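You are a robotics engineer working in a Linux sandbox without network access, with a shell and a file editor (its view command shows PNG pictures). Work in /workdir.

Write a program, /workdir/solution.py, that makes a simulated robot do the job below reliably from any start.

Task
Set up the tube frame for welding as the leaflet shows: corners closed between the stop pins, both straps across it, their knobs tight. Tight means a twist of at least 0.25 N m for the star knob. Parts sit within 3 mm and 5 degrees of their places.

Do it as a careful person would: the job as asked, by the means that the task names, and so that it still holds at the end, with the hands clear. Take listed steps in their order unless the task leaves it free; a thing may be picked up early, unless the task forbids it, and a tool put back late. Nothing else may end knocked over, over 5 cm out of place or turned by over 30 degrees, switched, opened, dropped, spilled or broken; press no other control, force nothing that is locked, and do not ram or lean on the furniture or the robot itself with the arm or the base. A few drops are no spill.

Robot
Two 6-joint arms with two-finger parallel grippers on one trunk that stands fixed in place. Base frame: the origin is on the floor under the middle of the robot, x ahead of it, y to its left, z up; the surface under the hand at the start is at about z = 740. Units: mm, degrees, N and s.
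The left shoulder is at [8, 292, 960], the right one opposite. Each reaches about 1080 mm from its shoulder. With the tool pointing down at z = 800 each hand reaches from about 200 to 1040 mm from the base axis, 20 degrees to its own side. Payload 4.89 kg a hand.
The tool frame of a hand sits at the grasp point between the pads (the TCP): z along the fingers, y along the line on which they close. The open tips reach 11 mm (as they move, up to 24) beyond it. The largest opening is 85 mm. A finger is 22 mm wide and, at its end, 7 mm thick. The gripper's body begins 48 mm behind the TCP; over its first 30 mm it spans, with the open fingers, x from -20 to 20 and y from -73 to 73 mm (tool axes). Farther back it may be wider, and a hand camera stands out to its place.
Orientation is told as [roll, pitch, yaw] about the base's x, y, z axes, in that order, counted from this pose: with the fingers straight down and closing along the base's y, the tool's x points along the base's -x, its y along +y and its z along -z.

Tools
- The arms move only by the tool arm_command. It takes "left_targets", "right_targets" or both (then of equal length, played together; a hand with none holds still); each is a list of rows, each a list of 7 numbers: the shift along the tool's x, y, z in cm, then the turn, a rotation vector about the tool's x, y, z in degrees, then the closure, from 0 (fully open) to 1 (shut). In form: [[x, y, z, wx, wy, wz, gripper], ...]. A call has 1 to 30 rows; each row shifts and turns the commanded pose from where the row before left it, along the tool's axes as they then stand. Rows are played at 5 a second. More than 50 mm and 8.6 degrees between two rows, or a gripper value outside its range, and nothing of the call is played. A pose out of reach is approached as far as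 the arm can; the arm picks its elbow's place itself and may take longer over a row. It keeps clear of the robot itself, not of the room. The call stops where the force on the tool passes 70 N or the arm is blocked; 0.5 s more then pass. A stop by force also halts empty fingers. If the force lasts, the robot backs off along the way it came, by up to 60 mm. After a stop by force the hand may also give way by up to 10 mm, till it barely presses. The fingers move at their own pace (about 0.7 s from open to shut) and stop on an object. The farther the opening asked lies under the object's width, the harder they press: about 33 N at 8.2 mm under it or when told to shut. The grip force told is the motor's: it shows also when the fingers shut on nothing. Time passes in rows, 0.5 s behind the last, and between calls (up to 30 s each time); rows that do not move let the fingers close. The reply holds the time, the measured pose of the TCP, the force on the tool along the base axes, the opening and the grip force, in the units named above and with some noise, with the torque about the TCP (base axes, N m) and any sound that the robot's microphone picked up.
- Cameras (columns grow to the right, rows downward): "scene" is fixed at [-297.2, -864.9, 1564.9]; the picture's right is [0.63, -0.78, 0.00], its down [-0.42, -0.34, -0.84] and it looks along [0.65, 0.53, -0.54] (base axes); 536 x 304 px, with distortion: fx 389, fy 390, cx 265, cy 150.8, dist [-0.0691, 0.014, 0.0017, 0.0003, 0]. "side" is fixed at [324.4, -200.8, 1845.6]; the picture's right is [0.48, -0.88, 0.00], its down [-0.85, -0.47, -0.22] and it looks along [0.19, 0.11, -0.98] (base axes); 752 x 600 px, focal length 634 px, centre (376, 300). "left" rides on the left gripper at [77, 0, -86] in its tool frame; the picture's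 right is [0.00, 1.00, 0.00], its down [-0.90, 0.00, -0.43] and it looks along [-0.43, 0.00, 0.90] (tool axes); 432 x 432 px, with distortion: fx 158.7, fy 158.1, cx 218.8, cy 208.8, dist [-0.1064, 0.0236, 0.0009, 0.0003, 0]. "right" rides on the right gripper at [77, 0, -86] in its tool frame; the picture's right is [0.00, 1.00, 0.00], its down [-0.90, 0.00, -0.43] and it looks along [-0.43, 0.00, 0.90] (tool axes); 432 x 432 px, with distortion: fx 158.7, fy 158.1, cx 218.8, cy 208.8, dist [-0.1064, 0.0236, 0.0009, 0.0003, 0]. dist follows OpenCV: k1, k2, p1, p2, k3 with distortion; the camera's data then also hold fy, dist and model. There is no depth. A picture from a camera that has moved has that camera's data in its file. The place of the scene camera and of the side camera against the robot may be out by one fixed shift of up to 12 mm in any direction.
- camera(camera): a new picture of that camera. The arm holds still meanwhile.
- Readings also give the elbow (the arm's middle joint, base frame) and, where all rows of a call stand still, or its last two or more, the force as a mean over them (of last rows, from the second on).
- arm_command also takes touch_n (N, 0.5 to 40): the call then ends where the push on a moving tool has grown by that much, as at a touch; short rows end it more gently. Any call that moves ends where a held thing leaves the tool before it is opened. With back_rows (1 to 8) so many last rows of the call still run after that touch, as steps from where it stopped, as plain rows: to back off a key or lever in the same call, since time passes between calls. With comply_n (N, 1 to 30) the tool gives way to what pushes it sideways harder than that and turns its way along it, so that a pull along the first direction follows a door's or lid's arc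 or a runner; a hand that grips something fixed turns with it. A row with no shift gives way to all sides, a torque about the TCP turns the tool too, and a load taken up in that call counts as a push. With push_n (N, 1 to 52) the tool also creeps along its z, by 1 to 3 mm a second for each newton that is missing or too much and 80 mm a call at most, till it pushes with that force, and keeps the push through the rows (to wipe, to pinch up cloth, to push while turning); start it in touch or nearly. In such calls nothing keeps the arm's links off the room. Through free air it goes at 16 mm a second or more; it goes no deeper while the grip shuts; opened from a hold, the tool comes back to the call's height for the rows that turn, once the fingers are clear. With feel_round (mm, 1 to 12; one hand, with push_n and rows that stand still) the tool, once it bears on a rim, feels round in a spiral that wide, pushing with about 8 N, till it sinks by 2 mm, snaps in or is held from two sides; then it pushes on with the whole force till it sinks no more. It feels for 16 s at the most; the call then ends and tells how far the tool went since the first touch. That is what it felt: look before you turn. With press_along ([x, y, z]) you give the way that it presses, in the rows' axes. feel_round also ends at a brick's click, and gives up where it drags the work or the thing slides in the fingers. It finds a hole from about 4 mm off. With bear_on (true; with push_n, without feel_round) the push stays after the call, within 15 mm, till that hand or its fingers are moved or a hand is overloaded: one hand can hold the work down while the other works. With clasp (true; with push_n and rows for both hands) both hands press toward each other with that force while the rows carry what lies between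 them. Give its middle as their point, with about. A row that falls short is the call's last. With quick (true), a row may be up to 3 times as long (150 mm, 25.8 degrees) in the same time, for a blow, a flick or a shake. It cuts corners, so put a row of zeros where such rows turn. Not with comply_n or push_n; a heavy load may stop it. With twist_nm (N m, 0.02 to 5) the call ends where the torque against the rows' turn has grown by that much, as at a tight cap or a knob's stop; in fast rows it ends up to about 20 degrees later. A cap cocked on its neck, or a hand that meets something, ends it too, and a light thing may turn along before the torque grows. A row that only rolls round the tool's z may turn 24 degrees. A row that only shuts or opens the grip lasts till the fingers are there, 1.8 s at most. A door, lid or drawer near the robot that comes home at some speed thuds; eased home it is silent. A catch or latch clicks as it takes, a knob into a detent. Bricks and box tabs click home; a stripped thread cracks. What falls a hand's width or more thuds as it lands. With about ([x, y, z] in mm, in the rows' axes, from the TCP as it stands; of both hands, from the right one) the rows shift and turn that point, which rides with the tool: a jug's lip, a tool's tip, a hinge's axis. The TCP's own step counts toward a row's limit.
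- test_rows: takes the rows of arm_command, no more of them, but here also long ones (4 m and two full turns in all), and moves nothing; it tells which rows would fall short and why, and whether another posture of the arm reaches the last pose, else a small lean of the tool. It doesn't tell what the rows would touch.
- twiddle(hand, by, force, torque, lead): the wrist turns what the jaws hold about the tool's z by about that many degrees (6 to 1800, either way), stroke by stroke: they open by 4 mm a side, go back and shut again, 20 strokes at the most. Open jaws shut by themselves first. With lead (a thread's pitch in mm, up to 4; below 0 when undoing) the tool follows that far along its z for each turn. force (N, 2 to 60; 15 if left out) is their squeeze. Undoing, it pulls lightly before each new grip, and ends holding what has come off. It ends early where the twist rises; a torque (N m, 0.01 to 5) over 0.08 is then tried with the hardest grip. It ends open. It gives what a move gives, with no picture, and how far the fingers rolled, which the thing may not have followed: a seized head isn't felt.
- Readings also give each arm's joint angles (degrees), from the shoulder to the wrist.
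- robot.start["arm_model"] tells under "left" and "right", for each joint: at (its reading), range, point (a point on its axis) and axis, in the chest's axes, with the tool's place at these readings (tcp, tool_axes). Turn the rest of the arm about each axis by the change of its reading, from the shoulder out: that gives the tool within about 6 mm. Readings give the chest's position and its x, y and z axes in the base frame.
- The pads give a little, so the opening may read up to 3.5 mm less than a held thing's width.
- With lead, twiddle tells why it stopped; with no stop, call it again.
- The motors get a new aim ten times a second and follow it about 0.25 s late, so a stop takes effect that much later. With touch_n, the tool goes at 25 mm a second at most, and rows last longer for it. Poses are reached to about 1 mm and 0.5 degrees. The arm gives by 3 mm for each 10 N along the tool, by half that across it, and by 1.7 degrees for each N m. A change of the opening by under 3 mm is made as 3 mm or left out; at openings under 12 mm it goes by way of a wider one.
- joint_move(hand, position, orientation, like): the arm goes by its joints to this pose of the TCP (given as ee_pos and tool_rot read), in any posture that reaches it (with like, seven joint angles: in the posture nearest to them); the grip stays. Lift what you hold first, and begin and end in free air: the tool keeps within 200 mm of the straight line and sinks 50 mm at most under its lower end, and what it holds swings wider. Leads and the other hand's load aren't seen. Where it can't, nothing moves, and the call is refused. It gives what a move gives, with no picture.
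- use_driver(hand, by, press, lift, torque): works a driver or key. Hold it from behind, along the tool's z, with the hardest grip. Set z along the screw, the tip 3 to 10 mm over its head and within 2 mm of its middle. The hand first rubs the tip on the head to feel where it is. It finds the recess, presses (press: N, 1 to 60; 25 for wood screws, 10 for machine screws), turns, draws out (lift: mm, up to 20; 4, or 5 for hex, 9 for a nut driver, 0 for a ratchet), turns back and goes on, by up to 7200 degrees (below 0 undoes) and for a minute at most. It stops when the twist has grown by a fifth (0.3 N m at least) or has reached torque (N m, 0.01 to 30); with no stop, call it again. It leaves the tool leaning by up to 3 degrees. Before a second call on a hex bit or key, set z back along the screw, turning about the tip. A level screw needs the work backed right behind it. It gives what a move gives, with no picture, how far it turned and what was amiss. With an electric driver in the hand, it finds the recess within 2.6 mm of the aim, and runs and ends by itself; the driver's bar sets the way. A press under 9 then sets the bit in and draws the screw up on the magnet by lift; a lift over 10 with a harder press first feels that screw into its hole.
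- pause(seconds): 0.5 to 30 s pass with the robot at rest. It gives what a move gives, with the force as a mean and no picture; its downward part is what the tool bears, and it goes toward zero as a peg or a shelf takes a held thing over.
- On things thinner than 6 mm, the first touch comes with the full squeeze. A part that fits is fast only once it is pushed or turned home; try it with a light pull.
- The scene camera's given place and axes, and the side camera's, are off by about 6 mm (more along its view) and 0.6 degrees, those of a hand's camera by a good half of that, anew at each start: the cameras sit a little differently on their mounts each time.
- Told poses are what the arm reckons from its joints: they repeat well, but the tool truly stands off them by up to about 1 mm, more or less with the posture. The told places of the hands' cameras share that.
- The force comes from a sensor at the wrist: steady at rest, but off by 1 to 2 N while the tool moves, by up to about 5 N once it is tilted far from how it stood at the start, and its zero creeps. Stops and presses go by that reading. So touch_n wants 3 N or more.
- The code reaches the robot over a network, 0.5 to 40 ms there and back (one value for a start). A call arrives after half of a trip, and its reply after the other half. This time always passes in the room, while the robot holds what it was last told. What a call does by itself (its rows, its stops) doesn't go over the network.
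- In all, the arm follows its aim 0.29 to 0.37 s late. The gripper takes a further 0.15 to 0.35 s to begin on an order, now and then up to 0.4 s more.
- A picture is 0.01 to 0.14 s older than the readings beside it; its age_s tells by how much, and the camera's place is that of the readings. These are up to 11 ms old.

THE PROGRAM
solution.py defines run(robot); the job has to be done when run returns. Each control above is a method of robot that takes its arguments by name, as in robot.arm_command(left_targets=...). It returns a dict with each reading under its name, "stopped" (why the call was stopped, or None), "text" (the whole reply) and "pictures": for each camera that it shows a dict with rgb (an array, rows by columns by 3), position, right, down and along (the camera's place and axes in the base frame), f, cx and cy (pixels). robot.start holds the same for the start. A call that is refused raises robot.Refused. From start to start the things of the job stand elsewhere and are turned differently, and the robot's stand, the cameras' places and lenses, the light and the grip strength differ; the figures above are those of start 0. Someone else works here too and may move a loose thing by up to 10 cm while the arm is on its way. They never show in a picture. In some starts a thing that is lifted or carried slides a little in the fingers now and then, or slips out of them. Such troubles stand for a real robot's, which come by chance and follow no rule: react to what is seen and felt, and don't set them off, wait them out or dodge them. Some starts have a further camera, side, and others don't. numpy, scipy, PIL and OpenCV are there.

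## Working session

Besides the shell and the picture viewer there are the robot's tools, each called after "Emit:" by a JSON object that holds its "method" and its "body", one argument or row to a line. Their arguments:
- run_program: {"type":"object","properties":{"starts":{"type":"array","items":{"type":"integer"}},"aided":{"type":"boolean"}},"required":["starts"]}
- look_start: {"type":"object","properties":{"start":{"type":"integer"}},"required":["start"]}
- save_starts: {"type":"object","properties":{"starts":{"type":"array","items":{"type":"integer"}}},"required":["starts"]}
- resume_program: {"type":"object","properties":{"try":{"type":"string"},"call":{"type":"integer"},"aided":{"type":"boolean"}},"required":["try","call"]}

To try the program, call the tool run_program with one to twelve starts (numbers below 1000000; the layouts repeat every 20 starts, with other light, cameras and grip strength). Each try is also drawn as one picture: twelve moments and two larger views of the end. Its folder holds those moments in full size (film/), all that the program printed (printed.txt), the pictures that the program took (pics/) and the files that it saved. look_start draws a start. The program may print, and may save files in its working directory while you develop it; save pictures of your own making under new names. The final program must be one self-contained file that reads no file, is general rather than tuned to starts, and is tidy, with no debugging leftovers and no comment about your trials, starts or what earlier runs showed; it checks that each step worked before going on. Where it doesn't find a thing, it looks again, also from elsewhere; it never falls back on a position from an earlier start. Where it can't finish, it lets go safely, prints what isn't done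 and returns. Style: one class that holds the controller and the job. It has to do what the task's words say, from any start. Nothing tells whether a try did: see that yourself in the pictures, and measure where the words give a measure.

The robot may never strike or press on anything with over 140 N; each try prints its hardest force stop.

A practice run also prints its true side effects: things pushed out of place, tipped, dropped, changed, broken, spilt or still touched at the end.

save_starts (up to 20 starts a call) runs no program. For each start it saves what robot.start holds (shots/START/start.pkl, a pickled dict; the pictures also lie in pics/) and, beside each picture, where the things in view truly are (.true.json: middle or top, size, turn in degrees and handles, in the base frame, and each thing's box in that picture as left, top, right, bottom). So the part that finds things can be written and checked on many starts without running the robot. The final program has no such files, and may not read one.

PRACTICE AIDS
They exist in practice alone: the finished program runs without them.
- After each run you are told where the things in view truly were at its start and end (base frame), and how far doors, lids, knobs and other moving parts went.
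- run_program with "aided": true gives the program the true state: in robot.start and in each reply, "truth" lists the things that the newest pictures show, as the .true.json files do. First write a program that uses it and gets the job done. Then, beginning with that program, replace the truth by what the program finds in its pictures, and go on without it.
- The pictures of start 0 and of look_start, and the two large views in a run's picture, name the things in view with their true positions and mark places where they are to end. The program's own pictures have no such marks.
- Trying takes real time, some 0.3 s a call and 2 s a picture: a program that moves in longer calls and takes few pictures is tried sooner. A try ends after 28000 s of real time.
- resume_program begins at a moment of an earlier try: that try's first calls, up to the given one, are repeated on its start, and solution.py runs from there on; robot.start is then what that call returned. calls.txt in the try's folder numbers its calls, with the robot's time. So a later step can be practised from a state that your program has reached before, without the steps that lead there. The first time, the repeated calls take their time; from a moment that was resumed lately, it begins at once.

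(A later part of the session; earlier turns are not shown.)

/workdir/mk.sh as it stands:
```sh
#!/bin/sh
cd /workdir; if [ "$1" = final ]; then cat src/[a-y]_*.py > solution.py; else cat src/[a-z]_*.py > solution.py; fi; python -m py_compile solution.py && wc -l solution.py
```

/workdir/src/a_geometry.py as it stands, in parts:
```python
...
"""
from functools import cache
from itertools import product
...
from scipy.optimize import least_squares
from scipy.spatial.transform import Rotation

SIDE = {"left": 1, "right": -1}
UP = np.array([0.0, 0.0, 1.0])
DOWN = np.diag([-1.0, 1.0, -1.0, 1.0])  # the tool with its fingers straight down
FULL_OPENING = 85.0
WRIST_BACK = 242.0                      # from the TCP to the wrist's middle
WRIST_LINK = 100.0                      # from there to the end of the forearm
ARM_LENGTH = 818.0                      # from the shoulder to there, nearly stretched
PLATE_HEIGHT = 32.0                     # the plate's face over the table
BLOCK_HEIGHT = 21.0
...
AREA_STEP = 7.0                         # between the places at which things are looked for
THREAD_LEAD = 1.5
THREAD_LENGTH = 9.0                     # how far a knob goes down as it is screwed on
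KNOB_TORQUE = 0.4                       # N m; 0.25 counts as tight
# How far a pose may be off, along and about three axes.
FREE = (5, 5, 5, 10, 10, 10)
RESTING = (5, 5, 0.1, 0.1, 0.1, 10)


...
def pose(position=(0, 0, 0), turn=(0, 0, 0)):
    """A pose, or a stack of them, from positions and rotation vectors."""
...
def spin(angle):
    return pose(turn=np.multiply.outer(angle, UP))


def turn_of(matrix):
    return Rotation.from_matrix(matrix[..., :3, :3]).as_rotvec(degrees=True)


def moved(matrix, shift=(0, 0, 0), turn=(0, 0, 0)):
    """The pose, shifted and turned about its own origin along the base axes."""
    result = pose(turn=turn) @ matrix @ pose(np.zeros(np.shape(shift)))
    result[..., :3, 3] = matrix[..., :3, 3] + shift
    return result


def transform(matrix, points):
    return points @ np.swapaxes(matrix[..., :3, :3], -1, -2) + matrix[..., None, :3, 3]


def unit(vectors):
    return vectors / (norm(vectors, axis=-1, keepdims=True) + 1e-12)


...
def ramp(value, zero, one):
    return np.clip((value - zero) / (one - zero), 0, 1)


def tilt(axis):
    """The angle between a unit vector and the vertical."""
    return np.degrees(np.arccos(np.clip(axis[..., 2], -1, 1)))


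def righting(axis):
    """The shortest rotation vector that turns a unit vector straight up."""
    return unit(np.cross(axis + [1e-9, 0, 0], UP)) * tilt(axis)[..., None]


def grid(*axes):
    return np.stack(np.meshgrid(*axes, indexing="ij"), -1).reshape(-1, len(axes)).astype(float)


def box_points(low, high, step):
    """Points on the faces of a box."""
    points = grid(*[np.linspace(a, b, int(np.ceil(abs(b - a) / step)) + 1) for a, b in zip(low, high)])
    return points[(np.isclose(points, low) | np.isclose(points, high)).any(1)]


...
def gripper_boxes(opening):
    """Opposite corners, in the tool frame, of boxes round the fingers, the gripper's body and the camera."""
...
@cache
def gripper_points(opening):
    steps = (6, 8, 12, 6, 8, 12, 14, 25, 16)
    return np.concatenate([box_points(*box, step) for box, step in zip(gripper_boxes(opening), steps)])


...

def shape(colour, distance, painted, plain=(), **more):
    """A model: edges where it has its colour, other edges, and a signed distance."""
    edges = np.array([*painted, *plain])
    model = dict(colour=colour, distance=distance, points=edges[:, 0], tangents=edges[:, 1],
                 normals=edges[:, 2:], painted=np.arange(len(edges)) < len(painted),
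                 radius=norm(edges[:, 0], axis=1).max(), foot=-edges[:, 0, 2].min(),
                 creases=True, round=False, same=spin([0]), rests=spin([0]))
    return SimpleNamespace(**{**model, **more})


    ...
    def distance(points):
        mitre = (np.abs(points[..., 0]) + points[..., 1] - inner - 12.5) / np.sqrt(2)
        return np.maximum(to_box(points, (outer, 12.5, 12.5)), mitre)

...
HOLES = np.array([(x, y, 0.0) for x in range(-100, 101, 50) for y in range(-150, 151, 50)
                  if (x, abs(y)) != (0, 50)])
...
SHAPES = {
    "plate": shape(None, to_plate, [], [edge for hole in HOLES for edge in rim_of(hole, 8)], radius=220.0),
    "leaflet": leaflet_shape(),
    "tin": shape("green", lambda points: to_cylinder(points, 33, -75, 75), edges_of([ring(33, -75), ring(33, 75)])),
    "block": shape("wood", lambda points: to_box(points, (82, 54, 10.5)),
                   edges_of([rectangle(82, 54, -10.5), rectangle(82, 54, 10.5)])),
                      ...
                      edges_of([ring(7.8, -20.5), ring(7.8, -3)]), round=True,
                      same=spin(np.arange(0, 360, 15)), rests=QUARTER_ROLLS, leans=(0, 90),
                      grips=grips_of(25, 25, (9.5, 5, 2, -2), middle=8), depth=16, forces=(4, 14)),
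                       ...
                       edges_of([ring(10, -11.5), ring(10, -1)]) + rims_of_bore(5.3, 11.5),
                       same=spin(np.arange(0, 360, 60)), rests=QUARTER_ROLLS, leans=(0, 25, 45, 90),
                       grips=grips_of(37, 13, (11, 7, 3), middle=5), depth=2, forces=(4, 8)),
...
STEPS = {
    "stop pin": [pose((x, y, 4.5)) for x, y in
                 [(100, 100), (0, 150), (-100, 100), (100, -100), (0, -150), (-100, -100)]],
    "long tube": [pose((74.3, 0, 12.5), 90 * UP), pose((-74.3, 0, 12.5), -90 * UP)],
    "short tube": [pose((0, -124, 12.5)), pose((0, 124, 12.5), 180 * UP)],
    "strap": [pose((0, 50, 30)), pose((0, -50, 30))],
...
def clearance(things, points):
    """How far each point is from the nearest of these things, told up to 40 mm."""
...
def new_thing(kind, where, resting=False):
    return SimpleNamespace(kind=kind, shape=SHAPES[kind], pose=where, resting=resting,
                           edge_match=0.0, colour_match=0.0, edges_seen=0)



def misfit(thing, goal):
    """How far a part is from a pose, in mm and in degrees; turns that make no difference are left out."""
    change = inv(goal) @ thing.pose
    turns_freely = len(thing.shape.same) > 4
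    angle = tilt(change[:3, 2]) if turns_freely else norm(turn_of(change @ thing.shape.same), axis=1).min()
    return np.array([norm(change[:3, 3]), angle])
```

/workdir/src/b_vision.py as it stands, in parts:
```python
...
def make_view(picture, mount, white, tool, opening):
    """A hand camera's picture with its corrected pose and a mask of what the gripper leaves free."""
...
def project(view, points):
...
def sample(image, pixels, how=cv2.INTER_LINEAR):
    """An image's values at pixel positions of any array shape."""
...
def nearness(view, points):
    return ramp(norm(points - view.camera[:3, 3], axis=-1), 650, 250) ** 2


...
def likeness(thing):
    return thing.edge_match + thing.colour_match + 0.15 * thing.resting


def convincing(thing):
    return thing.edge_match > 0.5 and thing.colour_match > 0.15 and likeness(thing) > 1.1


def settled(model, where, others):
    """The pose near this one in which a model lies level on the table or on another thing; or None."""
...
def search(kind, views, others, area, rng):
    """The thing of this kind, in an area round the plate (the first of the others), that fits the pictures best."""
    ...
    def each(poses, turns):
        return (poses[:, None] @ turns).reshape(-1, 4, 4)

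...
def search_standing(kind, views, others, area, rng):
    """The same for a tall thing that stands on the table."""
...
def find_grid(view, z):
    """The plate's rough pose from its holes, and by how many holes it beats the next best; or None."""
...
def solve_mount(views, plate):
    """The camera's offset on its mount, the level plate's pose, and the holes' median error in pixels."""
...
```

```bash
cd /workdir && cat > src/d_job.py <<'E'


# ----------------------------------------------------------------- the job

class Setback(Exception):
    """A step did not work out as planned."""


class FrameSetter:
    def __init__(self, robot):
        self.robot = robot
        self.reading = robot.start
        self.base = {hand: np.add(robot.start["chest position"], robot.start["arm_model"][hand]["point"][0])
                     for hand in SIDE}
        self.opening = dict.fromkeys(SIDE, FULL_OPENING)
        self.mount = dict.fromkeys(SIDE, np.eye(4))
        self.white = dict.fromkeys(SIDE, np.zeros(3))
        self.rng = np.random.default_rng(0)
        self.hand = "right"     # the hand at work; the other one is parked
        self.held = None        # the part in that hand, with its pose in the tool's frame
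        self.things = []        # all else that is known to be on the table, the plate first
        self.spots = None       # points of the table among the things, for setting parts down
        self.tight = set()      # the studs whose knobs are tight, by their y on the plate

    @property
    def plate(self):
        return self.things[0].pose

    @property
    def table(self):
        return self.plate[2, 3] - PLATE_HEIGHT

    # ---- the arms

    def read(self, name):
        return np.array(self.reading[f"{self.hand}_{name}"], float)

    def tool(self, hand=None):
        hand = hand or self.hand
        turn = Rotation.from_euler("xyz", self.reading[f"{hand}_tool_rot"], degrees=True)
        return pose(self.reading[f"{hand}_ee_pos"], turn.as_rotvec(degrees=True)) @ DOWN

    def posture(self, hand, tools):
        """For tool poses: their lean, their yaw within the wrist's range, the wrist's twist and the arm's stretch."""
        fingers = tools[..., :3, 2]
        lean = -righting(-fingers)
        upright = pose(turn=-lean) @ tools @ DOWN
        arm = tools[..., :3, 3] - WRIST_BACK * fingers - self.base[hand]
        bearing = np.degrees(np.arctan2(arm[..., 1], arm[..., 0]))
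        twist = (np.degrees(np.arctan2(upright[..., 1, 0], upright[..., 0, 0])) - bearing + 180) % 360 - 180
        link = unit(np.cross(fingers, np.cross(UP, arm)))
        return SimpleNamespace(lean=lean, yaw=bearing + twist, twist=twist,
                               stretch=norm(arm - WRIST_LINK * link, axis=-1))

    def way(self, hand, start, end, step=49, turn=8):
        """The poses after start up to end, on a straight line, with the wrist keeping off its stop."""
        ends = [(tool, self.posture(hand, tool)) for tool in (start, end)]
        a, b = (np.r_[tool[:3, 3], posture.lean, posture.yaw] for tool, posture in ends)
        gap = b - a
        count = int(max(norm(gap[:3]) / step, (norm(gap[3:6]) + abs(gap[6])) / turn)) + 1
        between = np.linspace(a, b, count + 1)[1:]
        return pose(between[:, :3], between[:, 3:6]) @ spin(between[:, 6]) @ DOWN

    def rows(self, hand, tools, **limits):
        path = [self.tool(hand)]
        for tool in tools:
            path.extend(self.way(hand, path[-1], tool, **limits))
        steps = inv(path[:-1]) @ np.array(path[1:])
        closure = np.full(len(steps), 1 - self.opening[hand] / FULL_OPENING)
        return np.c_[steps[:, :3, 3] / 10, turn_of(steps), closure].tolist()

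    def follow(self, tools, **options):
        """Move through these poses; gives why the arm stopped early, or None."""
        rows = self.rows(self.hand, tools)
        for first in range(0, len(rows), 30):
            self.reading = self.robot.arm_command(**{f"{self.hand}_targets": rows[first:first + 30]}, **options)
            stopped = self.reading["stopped"]
            if self.held and ("left the tool" in (stopped or "") or self.read("opening") < 6):
                kind, self.held = self.held.kind, None
                raise Setback(f"the {kind} slipped out of the fingers")
            if stopped:
                return stopped
        return None

    def set_opening(self, opening):
        self.opening[self.hand] = float(np.clip(opening, 0, FULL_OPENING))
        self.follow([self.tool()])

    def upward(self, tool):
        """The way up along the pads' faces."""
        return unit(UP - tool[2, 1] * tool[:3, 1])

    def room(self, tool, cloud, things):
        points = transform(tool, cloud)
        return min(clearance(things, points).min(), points[:, 2].min() - self.table)

    def raised(self, tool, margin):
        """The pose, raised until the hand and its load keep this far from everything."""
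        if not self.things:
            return tool
        openings = [self.read("opening")] + [self.opening[self.hand]] * (not self.held)
        cloud = np.concatenate([gripper_points(int(opening)) for opening in openings])
        if self.held:
            cloud = np.r_[cloud, transform(self.held.pose, self.held.shape.skin)]
        while (lack := margin - self.room(tool, cloud, self.things)) > 0:
            tool = moved(tool, max(lack, 2) * UP)
        return tool

    def travel(self, end, step=45, margin=24):
        """Go up, over whatever is in the way, and down to this pose."""
        start = self.tool()
        tools = np.array([self.raised(tool, margin) for tool in [start, *self.way(self.hand, start, end, step, 7.5)]])
        rows_apart = np.abs(np.subtract.outer(range(len(tools)), range(len(tools))))
        tools[:, 2, 3] = (tools[:, 2, 3] - 0.4 * step * np.maximum(rows_apart - 1, 0)).max(1)
        rise, sink = self.way(self.hand, start, tools[0], step), self.way(self.hand, tools[-1], end, step)
        stopped = self.follow([*rise, *tools, tools[-1], *sink])
        if stopped:
            raise Setback(stopped)
        if norm(self.tool()[:3, 3] - end[:3, 3]) > 10:
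            raise Setback("the hand did not get where it was sent")

    def park(self):
        rest = pose(self.base[self.hand] + (440, 140 * SIDE[self.hand], 70)) @ DOWN
        if norm(self.tool()[:3, 3] - rest[:3, 3]) > 20:
            self.travel(rest)

    def use(self, hand):
        if hand != self.hand:
            self.park()
            self.hand = hand

    def reachable(self, hand, tool):
        """Ask the robot about a leaning pose; the stretch and the twist tell all about an upright one."""
        if tilt(-tool[:3, 2]) < 17:
            return True
        if hand != self.hand:
            self.park()
        rows = self.rows(hand, [tool], step=300, turn=30)
        return "every row is in reach" in self.robot.test_rows(**{f"{hand}_targets": rows})["text"]

    # ---- looking

    def look(self):
        picture = self.robot.camera(camera=self.hand)["pictures"][self.hand]
        return make_view(picture, self.mount[self.hand], self.white[self.hand], self.tool(), self.read("opening"))

    def look_from(self, tool):
        """A picture, with the fingers open, from this pose or the nearest one that is free and in reach."""
        self.opening[self.hand] = FULL_OPENING
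        inward = unit((self.base[self.hand] - tool[:3, 3]) * (1, 1, 0))
        while self.posture(self.hand, self.raised(tool, 24)).stretch > ARM_LENGTH - 10:
            tool = moved(tool, 15 * inward)
        self.travel(self.raised(tool, 24))
        return self.look()

    def find_plate(self):
        """Look along the table for the grid of holes, then from right above it."""
        for y in (0, 250, -200):
            where = np.array([660, y, 770.0])
            for _ in range(3):
                found = find_grid(self.look_from(pose(where + (20, 0, 200)) @ DOWN), where[2])
                if found is None:
                    break
                plate, lead = found
                if lead >= 3:
                    return plate if plate[0, 0] > 0 else plate @ spin(180)
                where = plate[:3, 3]
        raise Setback("the plate was not found")

    def calibrate(self, plate):
        """Find how this hand's camera sits, and its white, from views of the plate; gives the plate's pose."""
        for lift in (0, 25, 50):
            views = [self.look_from(pose(plate[:3, 3] + shift + lift * UP, turn) @ DOWN)
                     for shift, turn in CALIBRATION_STANCES]
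            mount, where, error = solve_mount(views, plate)
            if error < 0.25:
                steel = transform(where, HOLES + (14, 14, 0))
                white = np.median([sample(view.log, project(view, steel)) for view in views], (0, 1))
                self.mount[self.hand], self.white[self.hand] = mount, white - white[1]
                return where
        raise Setback("the hand camera could not be calibrated")

    def survey(self):
        """Pictures of this hand's side of the table."""
        mirror = np.array([1, SIDE[self.hand], 1])
        return [self.look_from(pose(self.plate[:3, 3] + mirror * shift, turn) @ DOWN) for shift, turn in SURVEY_STANCES]

    def look_round(self, point):
        """Three pictures of a place, from different sides."""
        above = np.r_[point[:2], self.plate[2, 3] + 140]
        stretch = {hand: self.posture(hand, pose(above + (110, 0, 0)) @ DOWN).stretch for hand in SIDE}
        if stretch[self.hand] > ARM_LENGTH:
            self.use(min(stretch, key=stretch.get))
        return [self.look_from(pose(above + shift) @ DOWN) for shift in ((10, 100, 0), (130, 0, 0), (10, -100, 0))]

    def area(self, middle=None):
        """Places to search, as x, y and z in the plate's frame: all the table, or a part round a point."""
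        low, high = np.array([-260, -620, -26.0]), np.array([440, 700, 64.0])
        if middle is not None:
            near = transform(inv(self.plate), middle[None])[0, :2]
            low[:2], high[:2] = near - 260, near + 260
        return [np.arange(a, b, AREA_STEP) for a, b in zip(low, high)]

    def lacking(self):
        """The kinds of all things whose whereabouts aren't known, one entry for each."""
        needed = Counter({"block": 1, **{kind: len(goals) for kind, goals in STEPS.items()}})
        return list((needed - Counter(thing.kind for thing in self.things)).elements())

    def forget(self, thing):
        self.things = [other for other in self.things if other is not thing]

    def take_stock(self, views, area):
        """Check the known things against new pictures and search these for the rest; gives the doubtful finds."""
        for thing in [thing for thing in self.things if thing.kind in ("block", *STEPS)]:
            seen = fit(thing, views, self.things, RESTING if thing.resting else FREE)
            close = [view for view in views if nearness(view, thing.pose[:3, 3]) > 0.7
                     and sample(view.free, project(view, thing.pose[:3, 3]))]
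            if len(close) < 2 or seen.edges_seen < 40:
                continue
            if likeness(seen) < (0.7 if self.goal_of(thing) is not None else 1.05):
                self.forget(thing)
            elif convincing(seen):
                thing.pose = seen.pose
        doubtful = []
        for kind in self.lacking():
            found = search(kind, views, self.things, area, self.rng)
            (self.things if convincing(found) else doubtful).append(found)
        return doubtful

    def complete_stock(self, doubtful):
        """Look closer at doubtful finds, then over the whole table, until no part is missing."""
        for everywhere in (False, True):
            if everywhere and self.lacking():
                views = self.look_round(self.plate[:3, 3])
                for hand in sorted(SIDE, key=self.hand.__ne__):
                    self.use(hand)
                    views += self.survey()
                doubtful = self.take_stock(views, self.area())
            for find in doubtful:
                if find.kind in self.lacking() and find.colour_match > 0.2:
                    self.take_stock(self.look_round(find.pose[:3, 3]), self.area(find.pose[:3, 3]))

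    def look_again(self, point):
        self.complete_stock(self.take_stock(self.look_round(point), self.area(point)))

    def get_ready(self):
        """Find the plate, calibrate both cameras, and find everything on the table."""
        self.use("left")
        self.things = [new_thing("plate", self.find_plate())]
        plates, views = [], []
        for hand in SIDE:
            self.use(hand)
            plates.append(self.calibrate(self.plate))
            self.things[0].pose = pose(np.mean(plates, 0)[:3, 3], turn_of(np.mean(plates, 0)))
            views += self.survey()
        for kind in ("leaflet", "tin"):
            found = search_standing(kind, views, self.things, self.area(), self.rng)
            if likeness(found) > 0.75:
                self.things.append(found)
        self.complete_stock(self.take_stock(views, self.area()))
        corners = np.concatenate([transform(thing.pose, thing.shape.points) for thing in self.things])[:, :2]
        spots = grid(*[np.arange(low, high, 20) for low, high in zip(corners.min(0), corners.max(0))], [self.table])
        self.spots = spots[Delaunay(corners).find_simplex(spots[:, :2]) >= 0]

    # ---- choosing a grip

    def effort(self, hand, tools, openings, floor):
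        """How awkward each of these tool poses is for an arm; infinite where it can't be taken."""
        corners = np.array([gripper_corners(opening) for opening in openings])
        lowest = (tools[..., 2, :3] @ corners.transpose(0, 2, 1)).min(-1) + tools[..., 2, 3]
        slant = tilt(-tools[..., :3, 2])
        possible = (slant < 62) & (lowest > floor + 1.2)
        cost = np.full(possible.shape, np.inf)
        if possible.any():
            posture = self.posture(hand, tools[possible])
            cost[possible] = np.where(
                (np.abs(posture.twist) < 155) & (posture.stretch < ARM_LENGTH),
                slant[possible] / 5 + np.abs(posture.twist) / 90 + 2 * ramp(posture.stretch, 770, ARM_LENGTH), np.inf)
        return cost

    def crowding(self, hand, tool, width, things):
        """The cost of tight quarters for a grip at this pose, and the opening to use there."""
        for play, cost in ((11, 0), (6, 4)):
            room = clearance(things, transform(tool, gripper_points(width + play))).min()
            if room > 1.2:
                return cost + 3 * ramp(room, 5, 1.2) if self.reachable(hand, tool) else np.inf, width + play
        return np.inf, None

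    def best_grip(self, hand, grips, stations, things, limit=np.inf):
        """The cheapest grip that serves each station, given as (the part's possible poses, the floor's height)."""
        tools, widths, grip_cost = (np.array(column) for column in zip(*grips))
        costs = [self.effort(hand, poses[None] @ tools[:, None], widths + 5, floor) for poses, floor in stations]
        openings = {}
        for _ in range(1200):
            total = grip_cost + sum(cost.min(1) for cost in costs)
            best = total.argmin()
            if not total[best] < limit:
                break
            choices = [(k, best, cost[best].argmin()) for k, cost in enumerate(costs)]
            unchecked = [choice for choice in choices if choice not in openings]
            if not unchecked:
                return SimpleNamespace(hand=hand, grip=tools[best], width=widths[best], cost=total[best],
                                       poses=[stations[k][0][i] for k, _, i in choices],
                                       openings=[openings[choice] for choice in choices])
            k, _, i = unchecked[0]
            extra, openings[k, best, i] = self.crowding(hand, stations[k][0][i] @ tools[best], widths[best], things)
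            costs[k][best, i] += extra
        return None

    def plan(self, parts, goals, floor):
        """The best way for either hand to bring one of these parts to one of these poses, or None."""
        best = None
        for hand, part in product(sorted(SIDE, key=self.hand.__ne__), parts):
            others = [thing for thing in self.things if thing is not part]
            over_it = transform(part.pose, part.shape.skin) + np.arange(8, 40, 8)[:, None, None] * UP
            if clearance([other for other in others if other.kind in STEPS], over_it).min() < -3:
                continue
            extra = 3 * (hand != self.hand) + norm(part.pose[:3, 3] - self.plate[:3, 3]) / 100
            grips = [(tool, width, cost + extra) for tool, width, cost in part.shape.grips]
            stations = [(part.pose @ part.shape.same, self.table), (goals, floor)]
            option = self.best_grip(hand, grips, stations, others, best.cost if best else np.inf)
            if option:
                option.part, best = part, option
        return best

    def lay_bys(self, model, lean, others, near):
        """Poses on free bits of the table for a part that leans so far from upright."""
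        poses = []
        for turn in (spin(np.arange(0, 360, 30))[:, None] @ pose(turn=lean * model.lean_axes)).reshape(-1, 4, 4):
            skin = transform(turn, model.skin)
            places = self.spots + (1.5 + lean % 90 / 9 - skin[:, 2].min()) * UP
            room = clearance(others, places[:, None] + skin[::len(skin) // 40]).min(1)
            merit = np.where(room > 10, room - norm(places - near, axis=1) / 12, -np.inf)
            poses += [moved(turn, places[k]) for k in np.argsort(-merit)[[0, 8]] if room[k] > 10]
        return np.array(poses).reshape(-1, 4, 4)

    # ---- handling a part

    def pick(self, plan):
        """Take a last look at the part from just above it, then grip it."""
        part = plan.part
        part.pose = plan.poses[0]
        self.use(plan.hand)
        self.opening[self.hand] = plan.openings[0]
        up = self.upward(part.pose @ plan.grip)
        self.travel(moved(part.pose @ plan.grip, (60 + part.shape.radius / 5) * up))
        seen = fit(part, [self.look()], self.things, RESTING if part.resting else ASKEW)
        self.forget(part)
        if not convincing(seen) or (misfit(seen, part.pose) > (6, 8)).any():
            raise Setback(f"the {part.kind} is not where it was seen")

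        target = seen.pose @ plan.grip
        stopped = (self.follow([moved(target, height * up) for height in (50, 34, 28)])
                   or self.follow([moved(target, height * up) for height in (22, 14, 7)], touch_n=8)
                   or self.follow([moved(target, height * up) for height in (3, 1, 0)], touch_n=8))
        if stopped and norm(self.tool()[:3, 3] - target[:3, 3]) > 2.5:
            raise Setback(f"the fingers met something on their way to the {part.kind}")
        self.set_opening(0)
        if abs(self.read("opening") - plan.width) > 4:
            raise Setback(f"the fingers did not close on the {part.kind}")
        self.held = new_thing(part.kind, between_pads(inv(self.tool()) @ seen.pose, plan.grip))
        try:
            self.check_hold(self.look(), SHIFTED)
        except Setback:
            self.held = None
            raise

    def check_hold(self, view, doubt):
        """See how the part sits in the fingers; doubt tells in which ways it may have moved there."""
        guess = new_thing(self.held.kind, view.tool @ self.held.pose)
        axes = view.tool[:3, :3]
        firm = fit(guess, [view], self.things, FIRM, axes, (2, 2, 2))
        loose = fit(guess, [view], self.things, doubt, axes, (12, 9, 6, 4, 3, 2, 2, 2))
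        seen = loose if loose.edge_match > firm.edge_match + 0.05 or misfit(firm, guess.pose)[0] > 1.2 else firm
        if seen.edge_match < 0.4:
            raise Setback(f"the {seen.kind} is not seen in the fingers as it should be")
        self.held.pose = inv(view.tool) @ seen.pose

    def carry(self, where, lift):
        """Bring the held part over a pose, gently."""
        margin = 9 + self.held.shape.radius / 12
        self.travel(moved(where, (lift + margin) * UP) @ inv(self.held.pose), 18, margin)

    def lower(self, where, heights, touch):
        """Take the held part down through these heights over a pose; gives the height at which it ends."""
        self.follow([moved(where, height * UP) @ inv(self.held.pose) for height in heights], touch_n=touch)
        return self.height_over(where)

    def height_over(self, where):
        return (self.tool() @ self.held.pose)[2, 3] - where[2, 3]

    def insert(self, goal):
        """Bring the held part home to a pose, given in the plate's frame."""
        kind, depth, (touch, push) = self.held.kind, self.held.shape.depth, self.held.shape.forces
        self.carry(self.plate @ goal, depth)
        for _ in range(3):
            view = self.look()
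            self.check_hold(view, SLID)
            load = new_thing(kind, view.tool @ self.held.pose)
            where = fit(self.things[0], [view], [*self.things, load], ANCHORED, reaches=(3, 2, 2)).pose @ goal
            self.lower(where, [self.height_over(where), depth + 6, depth + 4], 10)
            heights = np.r_[depth + 2:depth - 4.1:-1, depth - 6:2:-2.5, min(2, depth - 5):-2.1 - touch / 3:-1]
            height = self.lower(where, heights, touch)
            if 1.3 < height < depth + 3:
                feel = dict(feel_round=4) if height > depth - 4 else {}
                self.follow([self.tool()] * 8, push_n=push, **feel)
                height = self.height_over(where)
            if height < 1.8:
                return
            self.follow([moved(self.tool(), (depth + 12 - height) * share * UP) for share in (0.2, 0.6, 1, 1)])
        raise Setback(f"the {kind} does not go home")

    def let_go(self, opening):
        """Ease off, open, and draw back far enough to see the part; gives the part where it was left."""
        tool = self.tool()
        part = new_thing(self.held.kind, tool @ self.held.pose)
        pressing = self.read("contact_force")[2]
        if pressing > 6:
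            self.follow([moved(tool, ARM_GIVE * pressing * UP)])
        self.held = None
        self.set_opening(opening)
        self.draw_back(60 + part.shape.radius / 5)
        return part

    def draw_back(self, distance):
        tool = self.tool()
        self.follow([moved(tool, step * self.upward(tool)) for step in (8, 30, distance, distance)])

    def confirm(self, part, goal):
        """See that a part that was let go of lies in its place."""
        level = settled(part.shape, part.pose, self.things)
        if level is not None:
            part = fit(new_thing(part.kind, level, resting=True), [self.look()], self.things, RESTING)
        if not convincing(part) or (misfit(part, self.plate @ goal) > TOLERANCE).any():
            raise Setback(f"the {part.kind} is not seen in its place")
        self.things.append(part)

    def set_down(self, where, opening):
        self.carry(where, 0)
        self.lower(where, (8, 5, 3, 1.5, 0, -1), 4)
        self.let_go(opening + 14)

    def screw_on(self, goal):
        """Turn the knob between the jaws down its stud until it is tight."""
        start = self.tool()
        for _ in range(8):
            self.reading = self.robot.twiddle(hand=self.hand, by=600, force=20, torque=KNOB_TORQUE, lead=THREAD_LEAD)
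            self.opening[self.hand] = float(self.read("opening"))
            stopped = self.reading["stopped"]
            if stopped:
                break
            lowest = (self.plate @ goal @ SHAPES["star knob"].grips_level)[2, 3]
            start[2, 3] = max(start[2, 3] - THREAD_LEAD * self.reading["fingers rolled"] / 360, lowest)
            level = moved(self.tool(), start[:3, 3] - self.tool()[:3, 3], righting(-self.tool()[:3, 2]))
            self.follow([moved(level, 5 * UP)] * 2)
            self.follow([moved(level, 2 * UP), level])
        tool = self.tool()
        self.draw_back(60)
        if "torque asked for" not in (stopped or ""):
            raise Setback(stopped or "the star knob does not get tight")
        where = self.plate @ goal
        self.confirm(new_thing("star knob", pose(where[:3, 3], self.posture(self.hand, tool).yaw * UP)), goal)
        self.tight.add(goal[1, 3])

    # ---- the steps

    def goal_of(self, thing):
        """The place of the leaflet in which a thing lies, or None."""
        return next((goal for goal in STEPS.get(thing.kind, ())
                     if (misfit(thing, self.plate @ goal) <= TOLERANCE).all()), None)

    def open_steps(self):
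        filled = [id(self.goal_of(thing)) for thing in self.things]
        return [(kind, goal) for kind, goals in STEPS.items() for goal in goals
                if id(goal) not in filled or (kind == "star knob" and goal[1, 3] not in self.tight)]

    def fill(self, kind, goal):
        """Put a part in its place or, where no grip allows that, turn it on the table so that one will."""
        parts = [thing for thing in self.things if thing.kind == kind and self.goal_of(thing) is None]
        aim = goal
        if kind == "star knob":
            aim = moved(goal, THREAD_LENGTH * UP)
            for knob in [thing for thing in self.things if thing.kind == kind]:
                if (misfit(knob, self.plate @ moved(goal, THREAD_LENGTH / 2 * UP)) < (8, 8)).all():
                    return self.retighten(knob, goal)
        strays = [part for part in parts if not part.resting or part.pose[2, 3] > self.plate[2, 3]]
        parts = strays or parts
        plan = self.plan(parts, self.plate @ aim @ SHAPES[kind].same, self.plate[2, 3])
        if not plan:
            return self.turn_over(parts)
        self.pick(plan)
        self.insert(inv(self.plate) @ plan.poses[1])
        if kind != "star knob":
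            return self.confirm(self.let_go(plan.openings[1]), goal)
        if tilt(-self.tool()[:3, 2]) > 2.5 or abs(self.held.pose[0, 3]) > 1.5:
            self.things.append(knob := self.let_go(plan.openings[1]))
            return self.retighten(knob, goal)
        self.held = None
        return self.screw_on(goal)

    def retighten(self, knob, goal):
        """Take a knob that is on its stud from straight above, and screw it on."""
        where = moved(knob.pose, ((self.plate @ goal)[:3, 3] - knob.pose[:3, 3]) * (1, 1, 0), righting(knob.pose[:3, 2]))
        tools = where @ knob.shape.same @ knob.shape.grips_level
        self.use(min(SIDE, key=lambda hand: self.posture(hand, tools[0]).stretch + 200 * (hand != self.hand)))
        tool = tools[np.abs(self.posture(self.hand, tools).twist).argmin()]
        self.opening[self.hand] = 55
        self.travel(moved(tool, 40 * UP))
        if any(self.follow([moved(tool, (height + 3) * UP), moved(tool, height * UP)], touch_n=8) for height in (6, 0)):
            raise Setback("the fingers met something on their way to the star knob")
        self.forget(knob)
        self.screw_on(goal)

    def turn_over(self, parts):
        """Set one of these parts down in the open, as nearly upright as one grip allows."""
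        for part in parts:
            others = [thing for thing in self.things if thing is not part]
            slant = tilt((part.pose @ part.shape.same)[:, :3, 2]).min()
            for lean in [lean for lean in part.shape.leans if lean <= max(slant - 20, 0)]:
                near = (part.pose[:3, 3] + self.plate[:3, 3]) / 2
                plan = self.plan([part], self.lay_bys(part.shape, lean, others, near), self.table)
                if plan:
                    self.pick(plan)
                    self.set_down(plan.poses[1], plan.openings[1])
                    return self.look_again(plan.poses[1][:3, 3])
        raise Setback("no part for it can be gripped" if parts else "no part for it was found")

    def free_hand(self):
        """Set down whatever the hand holds, and open it."""
        if self.held:
            grips = [(inv(self.held.pose), int(self.read("opening")), 0)]
            for lean in self.held.shape.leans:
                goals = self.lay_bys(self.held.shape, lean, self.things, self.tool()[:3, 3])
                plan = self.best_grip(self.hand, grips, [(goals, self.table)], self.things)
                if plan:
                    return self.set_down(plan.poses[0], plan.openings[0])
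            self.lower(self.tool() @ self.held.pose, np.arange(0, -120, -3), 4)
            self.let_go(self.read("opening") + 10)
        else:
            if self.opening[self.hand] == 0:
                self.set_opening(self.read("opening") + 10)
            self.draw_back(40)

    def recover(self):
        """After a setback, free the hand and see where everything is now."""
        places = [self.tool()[:3, 3]]
        for _ in range(3):
            try:
                self.free_hand()
                places.append(self.tool()[:3, 3])
                views = self.look_round(places[0]) if norm((places[-1] - places[0])[:2]) > 80 else []
                doubtful = self.take_stock(views + self.look_round(places[-1]), self.area(places[-1]))
                return self.complete_stock(doubtful)
            except (Setback, self.robot.Refused) as trouble:
                print(f"While recovering: {trouble}.")

    def work(self):
        """Do the first open step until none is left; look over the plate after each kind of part."""
        tries = Counter()
        while steps := self.open_steps():
            kind, goal = steps[0]
            tries[id(goal)] += 1
            if tries[id(goal)] > MOST_TRIES:
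                raise Setback(f"a {kind} could not be placed")
            try:
                self.fill(kind, goal)
                if kind != "long tube" and kind not in dict(self.open_steps()):
                    self.look_again(self.plate[:3, 3])
            except (Setback, self.robot.Refused) as trouble:
                print(f"Placing a {kind}: {trouble}.")
                self.recover()

    def run(self):
        try:
            self.get_ready()
            self.work()
        except (Setback, self.robot.Refused) as trouble:
            print(f"Giving up: {trouble}.")
        with suppress(Setback, self.robot.Refused):
            if self.held:
                self.free_hand()
            self.park()
        for kind, goal in self.open_steps():
            print(f"Not done: the {kind} at ({goal[0, 3]:.0f}, {goal[1, 3]:.0f}) on the plate.")
        if not self.open_steps():
            print("The frame is set up and both knobs are tight.")


def run(robot):
    FrameSetter(robot).run()
E
python - <<'E'
s=open('/workdir/src/a_geometry.py').read()
s=s.replace("from functools import cache","from collections import Counter\nfrom contextlib import suppress\nfrom functools import cache")
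s=s.replace("from scipy.spatial.transform","from scipy.spatial import Delaunay\nfrom scipy.spatial.transform")
s=s.replace('''RESTING = (5, 5, 0.1, 0.1, 0.1, 10)
''','''ASKEW = (2, 2, 0.3, 1, 1, 5)            # known from several sides, but not lying level
RESTING = (5, 5, 0.05, 0.05, 0.05, 10)
ANCHORED = (1, 1, 0.5, 0.02, 0.02, 0.1)  # the plate, as one posture of an arm sees it
FIRM = (0.5, 0.5, 0.03, 0.03, 0.03, 0.5)  # this and the next two: in the fingers, by the tool's axes
SHIFTED = (10, 0.5, 0.03, 0.03, 0.03, 2)
SLID = (5, 0.5, 5, 0.3, 10, 1)

# Where the hand stands for its pictures: (shift from the plate's middle, turn).
CALIBRATION_STANCES = [((20, 0, 140), (0, 0, 0)), ((0, 30, 110), (0, 0, 75)), ((0, -30, 110), (0, 0, -75)),
                       ((-20, 0, 110), (0, 20, 0)), ((10, 0, 110), (22, -10, 0)), ((10, 0, 110), (-22, -10, 0))]
SURVEY_STANCES = [((70, 90, 190), (0, -30, 0)), ((170, 400, 170), (0, -15, 0)), ((120, 270, 160), (0, 0, 0)),
                  ((20, 430, 170), (0, 0, 0)), ((-40, 260, 160), (0, 0, 0))]
''')
s=s.replace("0.25 counts as tight\n","0.25 counts as tight\nTOLERANCE = (2.4, 4.0)                  # mm and degrees within which a part is taken to be in place\nMOST_TRIES = 9\n\n")
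s=s.replace("PLATE_HEIGHT = 32.0 ","ARM_GIVE = 0.3                          # mm for each N along the tool\nPLATE_HEIGHT = 32.0 ")
s=s.replace("round=False, same","round=False, skin=skin_of(edges[:, 0], distance), lean_axes=np.array([(1, 0, 0), (-1, 0, 0)]), same")
s=s.replace('''def shape(''','''def skin_of(corners, distance):
    """Points all over a shape, for telling whether it touches something."""
    points = box_points(corners.min(0), corners.max(0), 7)
    return np.r_[corners, points[distance(points) < 0.1]]


def shape(''')
s=s.replace("leans=(0, 90),","leans=(0, 90), lean_axes=np.array([(0, 1, 0), (0, -1, 0)]),")
s=s.replace("leans=(0, 25, 45, 90),","leans=(0, 25, 45, 90), lean_axes=np.array([(0, 1, 0), (0, -1, 0)]), grips_level=pose(17 * UP) @ DOWN,")
s+='''

def between_pads(held, grip):
    """A part's pose in the tool's frame once the pads have centred and squared it."""
    across = held[:3, :3] @ grip[:3, 1]
    held = moved(held, turn=np.degrees(np.cross(across, (0, 1, 0))))
    return moved(held, (0, -(held @ grip)[1, 3], 0))
'''
open('/workdir/src/a_geometry.py','w').write(s.replace('''@cache
def gripper_points''','''@cache
def gripper_corners(opening):
    return np.concatenate([box_points(*box, 200) for box in gripper_boxes(opening)])


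@cache
def gripper_points'''))
E
cat > src/z_dev.py <<'E'


import pickle, traceback, copy, os, time, glob
np.set_printoptions(suppress=True, precision=2, linewidth=220)
LOG = open('dev.txt', 'w')
def note(*a): print(*a, file=LOG, flush=True)
NAMES = {'stop pin': 'stop pin', 'long mitered tube': 'long tube', 'short mitered tube': 'short tube', 'clamp strap': 'strap', 'star knob': 'star knob'}
class Proxy:
    def __init__(s, r):
        s.r = r; s.start = dict(r.start); s.Refused = r.Refused; s.last = r.start; s.log = []; s.n = 0; s.job = None
    def camera(s, camera):
        o = s.r.camera(camera=camera); s.n += 1
        p = dict(o['pictures'][camera]); p.update(cam=camera, call=s.n, truth=o.get('truth'), read={k: v for k, v in s.last.items() if k not in ('pictures', 'truth', 'text', 'arm_model')})
        p['things'] = [(t.kind, t.pose.copy(), t.resting) for t in s.job.things]; p['held'] = s.job.held and (s.job.held.kind, s.job.held.pose.copy())
        s.log.append(p); note('   pic', len(s.log) - 1, 'call', s.n); return o
    def test_rows(s, **k):
        s.n += 1; o = s.r.test_rows(**k); note('   test', o['text'][:150]); return o
    def __getattr__(s, name):
        def f(**k):
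            s.n += 1; o = s.last = getattr(s.r, name)(**k); h = s.job.hand
            note('     c', s.n, 't%.0f' % o['time_s'], h[0], {a: b for a, b in k.items() if 'targets' not in a and a != 'hand'} or '', o[h + '_ee_pos'], o[h + '_tool_rot'], 'F', o[h + '_contact_force'], 'op', o[h + '_opening'], (o['stopped'] or '')[:70],
                 {a: b for a, b in o.items() if 'went' in a or 'rolled' in a or 'sound' in a} or '')
            return o
        return f
def tell(t):
    m = t.pose; s = '%s %s yaw %.1f tilt %.1f %s e%.2f c%.2f n%d' % (t.kind, m[:3, 3], np.degrees(np.arctan2(m[1, 0], m[0, 0])), tilt(m[:3, 2]), 'R' * t.resting, t.edge_match, t.colour_match, t.edges_seen)
    T = [x for x in (P.log and P.log[-1]['truth'] or []) if NAMES.get(x['name']) == t.kind]
    if T:
        x = min(T, key=lambda x: norm(m[:3, 3] - x['centre'])); s += ' | err %s yaw %s tilt %s' % (m[:3, 3] - x['centre'], x['yaw'], x['tilt'])
    return s
DEPTH = [0]
def traced(f, name):
    def g(*a, **k):
        DEPTH[0] += 1
        try: r = f(*a, **k)
        finally: DEPTH[0] -= 1
        if not DEPTH[0] and r.edges_seen: note('  ', name, tell(r))
        return r
    return g
fit = traced(fit, 'fit'); search = traced(search, 'SEARCH'); search_standing = traced(search_standing, 'SEARCH')
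STATES = {}
class Dev(FrameSetter):
    resumed = False
    def snapshot(s, what):
        STATES[round(s.reading['time_s'], 1), P.n] = dict(tool=s.tool(), base=s.base, opening=dict(s.opening), mount=dict(s.mount), white=dict(s.white), hand=s.hand, spots=s.spots, tight=set(s.tight), things=[(t.kind, t.pose.copy(), t.resting) for t in s.things], held=s.held and (s.held.kind, s.held.pose.copy()), what=what)
    def fill(s, kind, goal):
        s.snapshot('fill'); note('FILL', kind, goal[:2, 3], 'after call', P.n, 'cpu %.0f' % time.process_time())
        try: return super().fill(kind, goal)
        except Setback as e: note('SETBACK', e); raise
    def recover(s):
        s.snapshot('recover'); note('RECOVER after call', P.n); return super().recover()
    def plan(s, *a):
        t = time.process_time(); p = super().plan(*a)
        note('PLAN %.1fs' % (time.process_time() - t), p and (p.hand, round(float(p.cost), 1), p.grip[:3, 3], [(tilt(-(q @ p.grip)[:3, 2]).round().item(), s.posture(p.hand, q @ p.grip).yaw.round().item()) for q in p.poses], [int(o) for o in p.openings])); return p
    def take_stock(s, *a):
        note('STOCK'); r = super().take_stock(*a); note('STOCK lacking', s.lacking()); return r
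    def get_ready(s):
        if not s.resumed: super().get_ready()
        elif s.what == 'recover': s.recover()
if os.path.exists('/workdir/hook.py'): exec(open('/workdir/hook.py').read())
def run(robot):
    global P
    P = Proxy(robot); resumed = robot.start['time_s'] > 5
    if resumed: P.start['arm_model'] = pickle.load(open('/workdir/shots/0/start.pkl', 'rb'))['arm_model']
    P.job = job = Dev(P)
    if resumed:
        d, n = open('/workdir/resume.txt').read().split(); S = pickle.load(open(f'/workdir/runs/{d}/states.pkl', 'rb'))
        st = [v for k, v in S.items() if k[1] == int(n)][0]; P.n = int(n); st.pop('tool')
        vars(job).update(st); job.things = [new_thing(*t) for t in st['things']]; job.held = st['held'] and new_thing(*st['held']); job.resumed = True
    try: job.run()
    except Exception: traceback.print_exc(); traceback.print_exc(file=LOG)
    pickle.dump(P.log, open('log.pkl', 'wb')); pickle.dump(STATES, open('states.pkl', 'wb'))
    pickle.dump((job.mount, job.white, job.plate), open('cal.pkl', 'wb')); LOG.flush()
E
./mk.sh; df -h /workdir | tail -1
```

```text
1393 solution.py
/dev/vda        252G  1.9G   80G   3% /
```

Emit:
{"method": "run_program", "body": {
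  "starts": [3],
  "aided": true
}}

```text
start 3: the program ran to its end; ended at 770 s after 445 calls; force stops 4, the hardest at 77 N; side effects: none; picture: runs/009_start3/film.png
truly, at the start (base frame, mm): stop pin middle [525.0, -282.0, 766.0], turned -90.0 degrees; stop pin middle [525.0, -340.0, 766.0], turned -90.0 degrees; stop pin middle [525.0, -398.0, 766.0], turned -90.0 degrees; stop pin middle [585.0, -282.0, 766.0], turned -90.0 degrees; stop pin middle [585.0, -340.0, 766.0], turned -90.0 degrees; stop pin middle [585.0, -398.0, 766.0], turned -90.0 degrees; long mitered tube middle [675.0, 178.0, 752.0], turned -6.0 degrees; short mitered tube middle [644.0, 319.0, 752.0], turned -178.0 degrees; long mitered tube middle [614.0, 268.0, 752.0], turned 0.0 degrees; short mitered tube middle [547.0, 382.0, 752.0], turned 173.0 degrees; clamp strap middle [650.0, -385.0, 745.0], turned -97.0 degrees; clamp strap middle [704.0, -348.0, 745.0], turned -92.0 degrees; star knob middle [819.0, -296.0, 751.0], turned -64.0 degrees; star knob middle [786.0, -374.0, 751.0], turned -56.0 degrees
truly, at the end (base frame, mm): stop pin middle [665.0, 110.0, 776.0], turned -63.0 degrees; stop pin middle [765.0, -140.0, 776.0], turned -85.0 degrees; stop pin middle [565.0, -140.0, 778.0], turned -57.0 degrees; stop pin middle [765.0, 60.0, 776.0], turned -79.0 degrees; stop pin middle [565.0, 60.0, 776.0], turned -50.0 degrees; stop pin middle [665.0, -190.0, 777.0], turned -73.0 degrees; long mitered tube middle [740.0, -43.0, 784.0], turned 90.0 degrees; short mitered tube middle [663.0, -164.0, 784.0], turned 0.0 degrees; long mitered tube middle [590.0, -39.0, 784.0], turned -90.0 degrees; short mitered tube middle [665.0, 85.0,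 784.0], turned 180.0 degrees; clamp strap middle [665.0, -90.0, 802.0], turned 180.0 degrees; clamp strap middle [665.0, 10.0, 802.0], turned 180.0 degrees; star knob middle [819.0, -296.0, 751.0], turned -64.0 degrees; star knob middle [786.0, -374.0, 751.0], turned -56.0 degrees
Placing a short tube: the short tube is not seen in its place.
Placing a short tube: the short tube does not go home.
Placing a short tube: the short tube is not seen in its place.
Placing a short tube: the short tube does not go home.
Placing a short tube: the short tube is not seen in its place.
Placing a long tube: no part for it can be gripped.
Placing a long tube: no part for it can be gripped.
Placing a long tube: no part for it can be gripped.
Placing a long tube: no part for it can be gripped.
Placing a long tube: no part for it can be gripped.
Placing a long tube: no part for it can be gripped.
While recovering: stopped in row 8 (right hand): the force on the tool passed its limit at 70 N (the readings are from after the stop); the commanded pose is now the measured one.
While recovering: the hand did not get where it was sent.
While recovering: the hand did not get where it was sent.
Placing a long tube: no part for it can be gripped.
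Placing a long tube: no part for it can be gripped.
While recovering: stopped in row 8 (right hand): the force on the tool passed its limit at 76 N (the readings are from after the stop); the commanded pose is now the measured one.
While recovering: stopped in row 8 (right hand): the force on the tool passed its limit at 77 N (the readings are from after the stop); the commanded pose is now the measured one.
While recovering: stopped in row 8 (right hand): the force on the tool passed its limit at 74 N (the readings are from after the stop); the commanded pose is now the measured one.
Giving up: a long tube could not be placed.
Not done: the long tube at (74, 0) on the plate.
Not done: the star knob at (0, 50) on the plate.
Not done: the star knob at (0, -50) on the plate.
```

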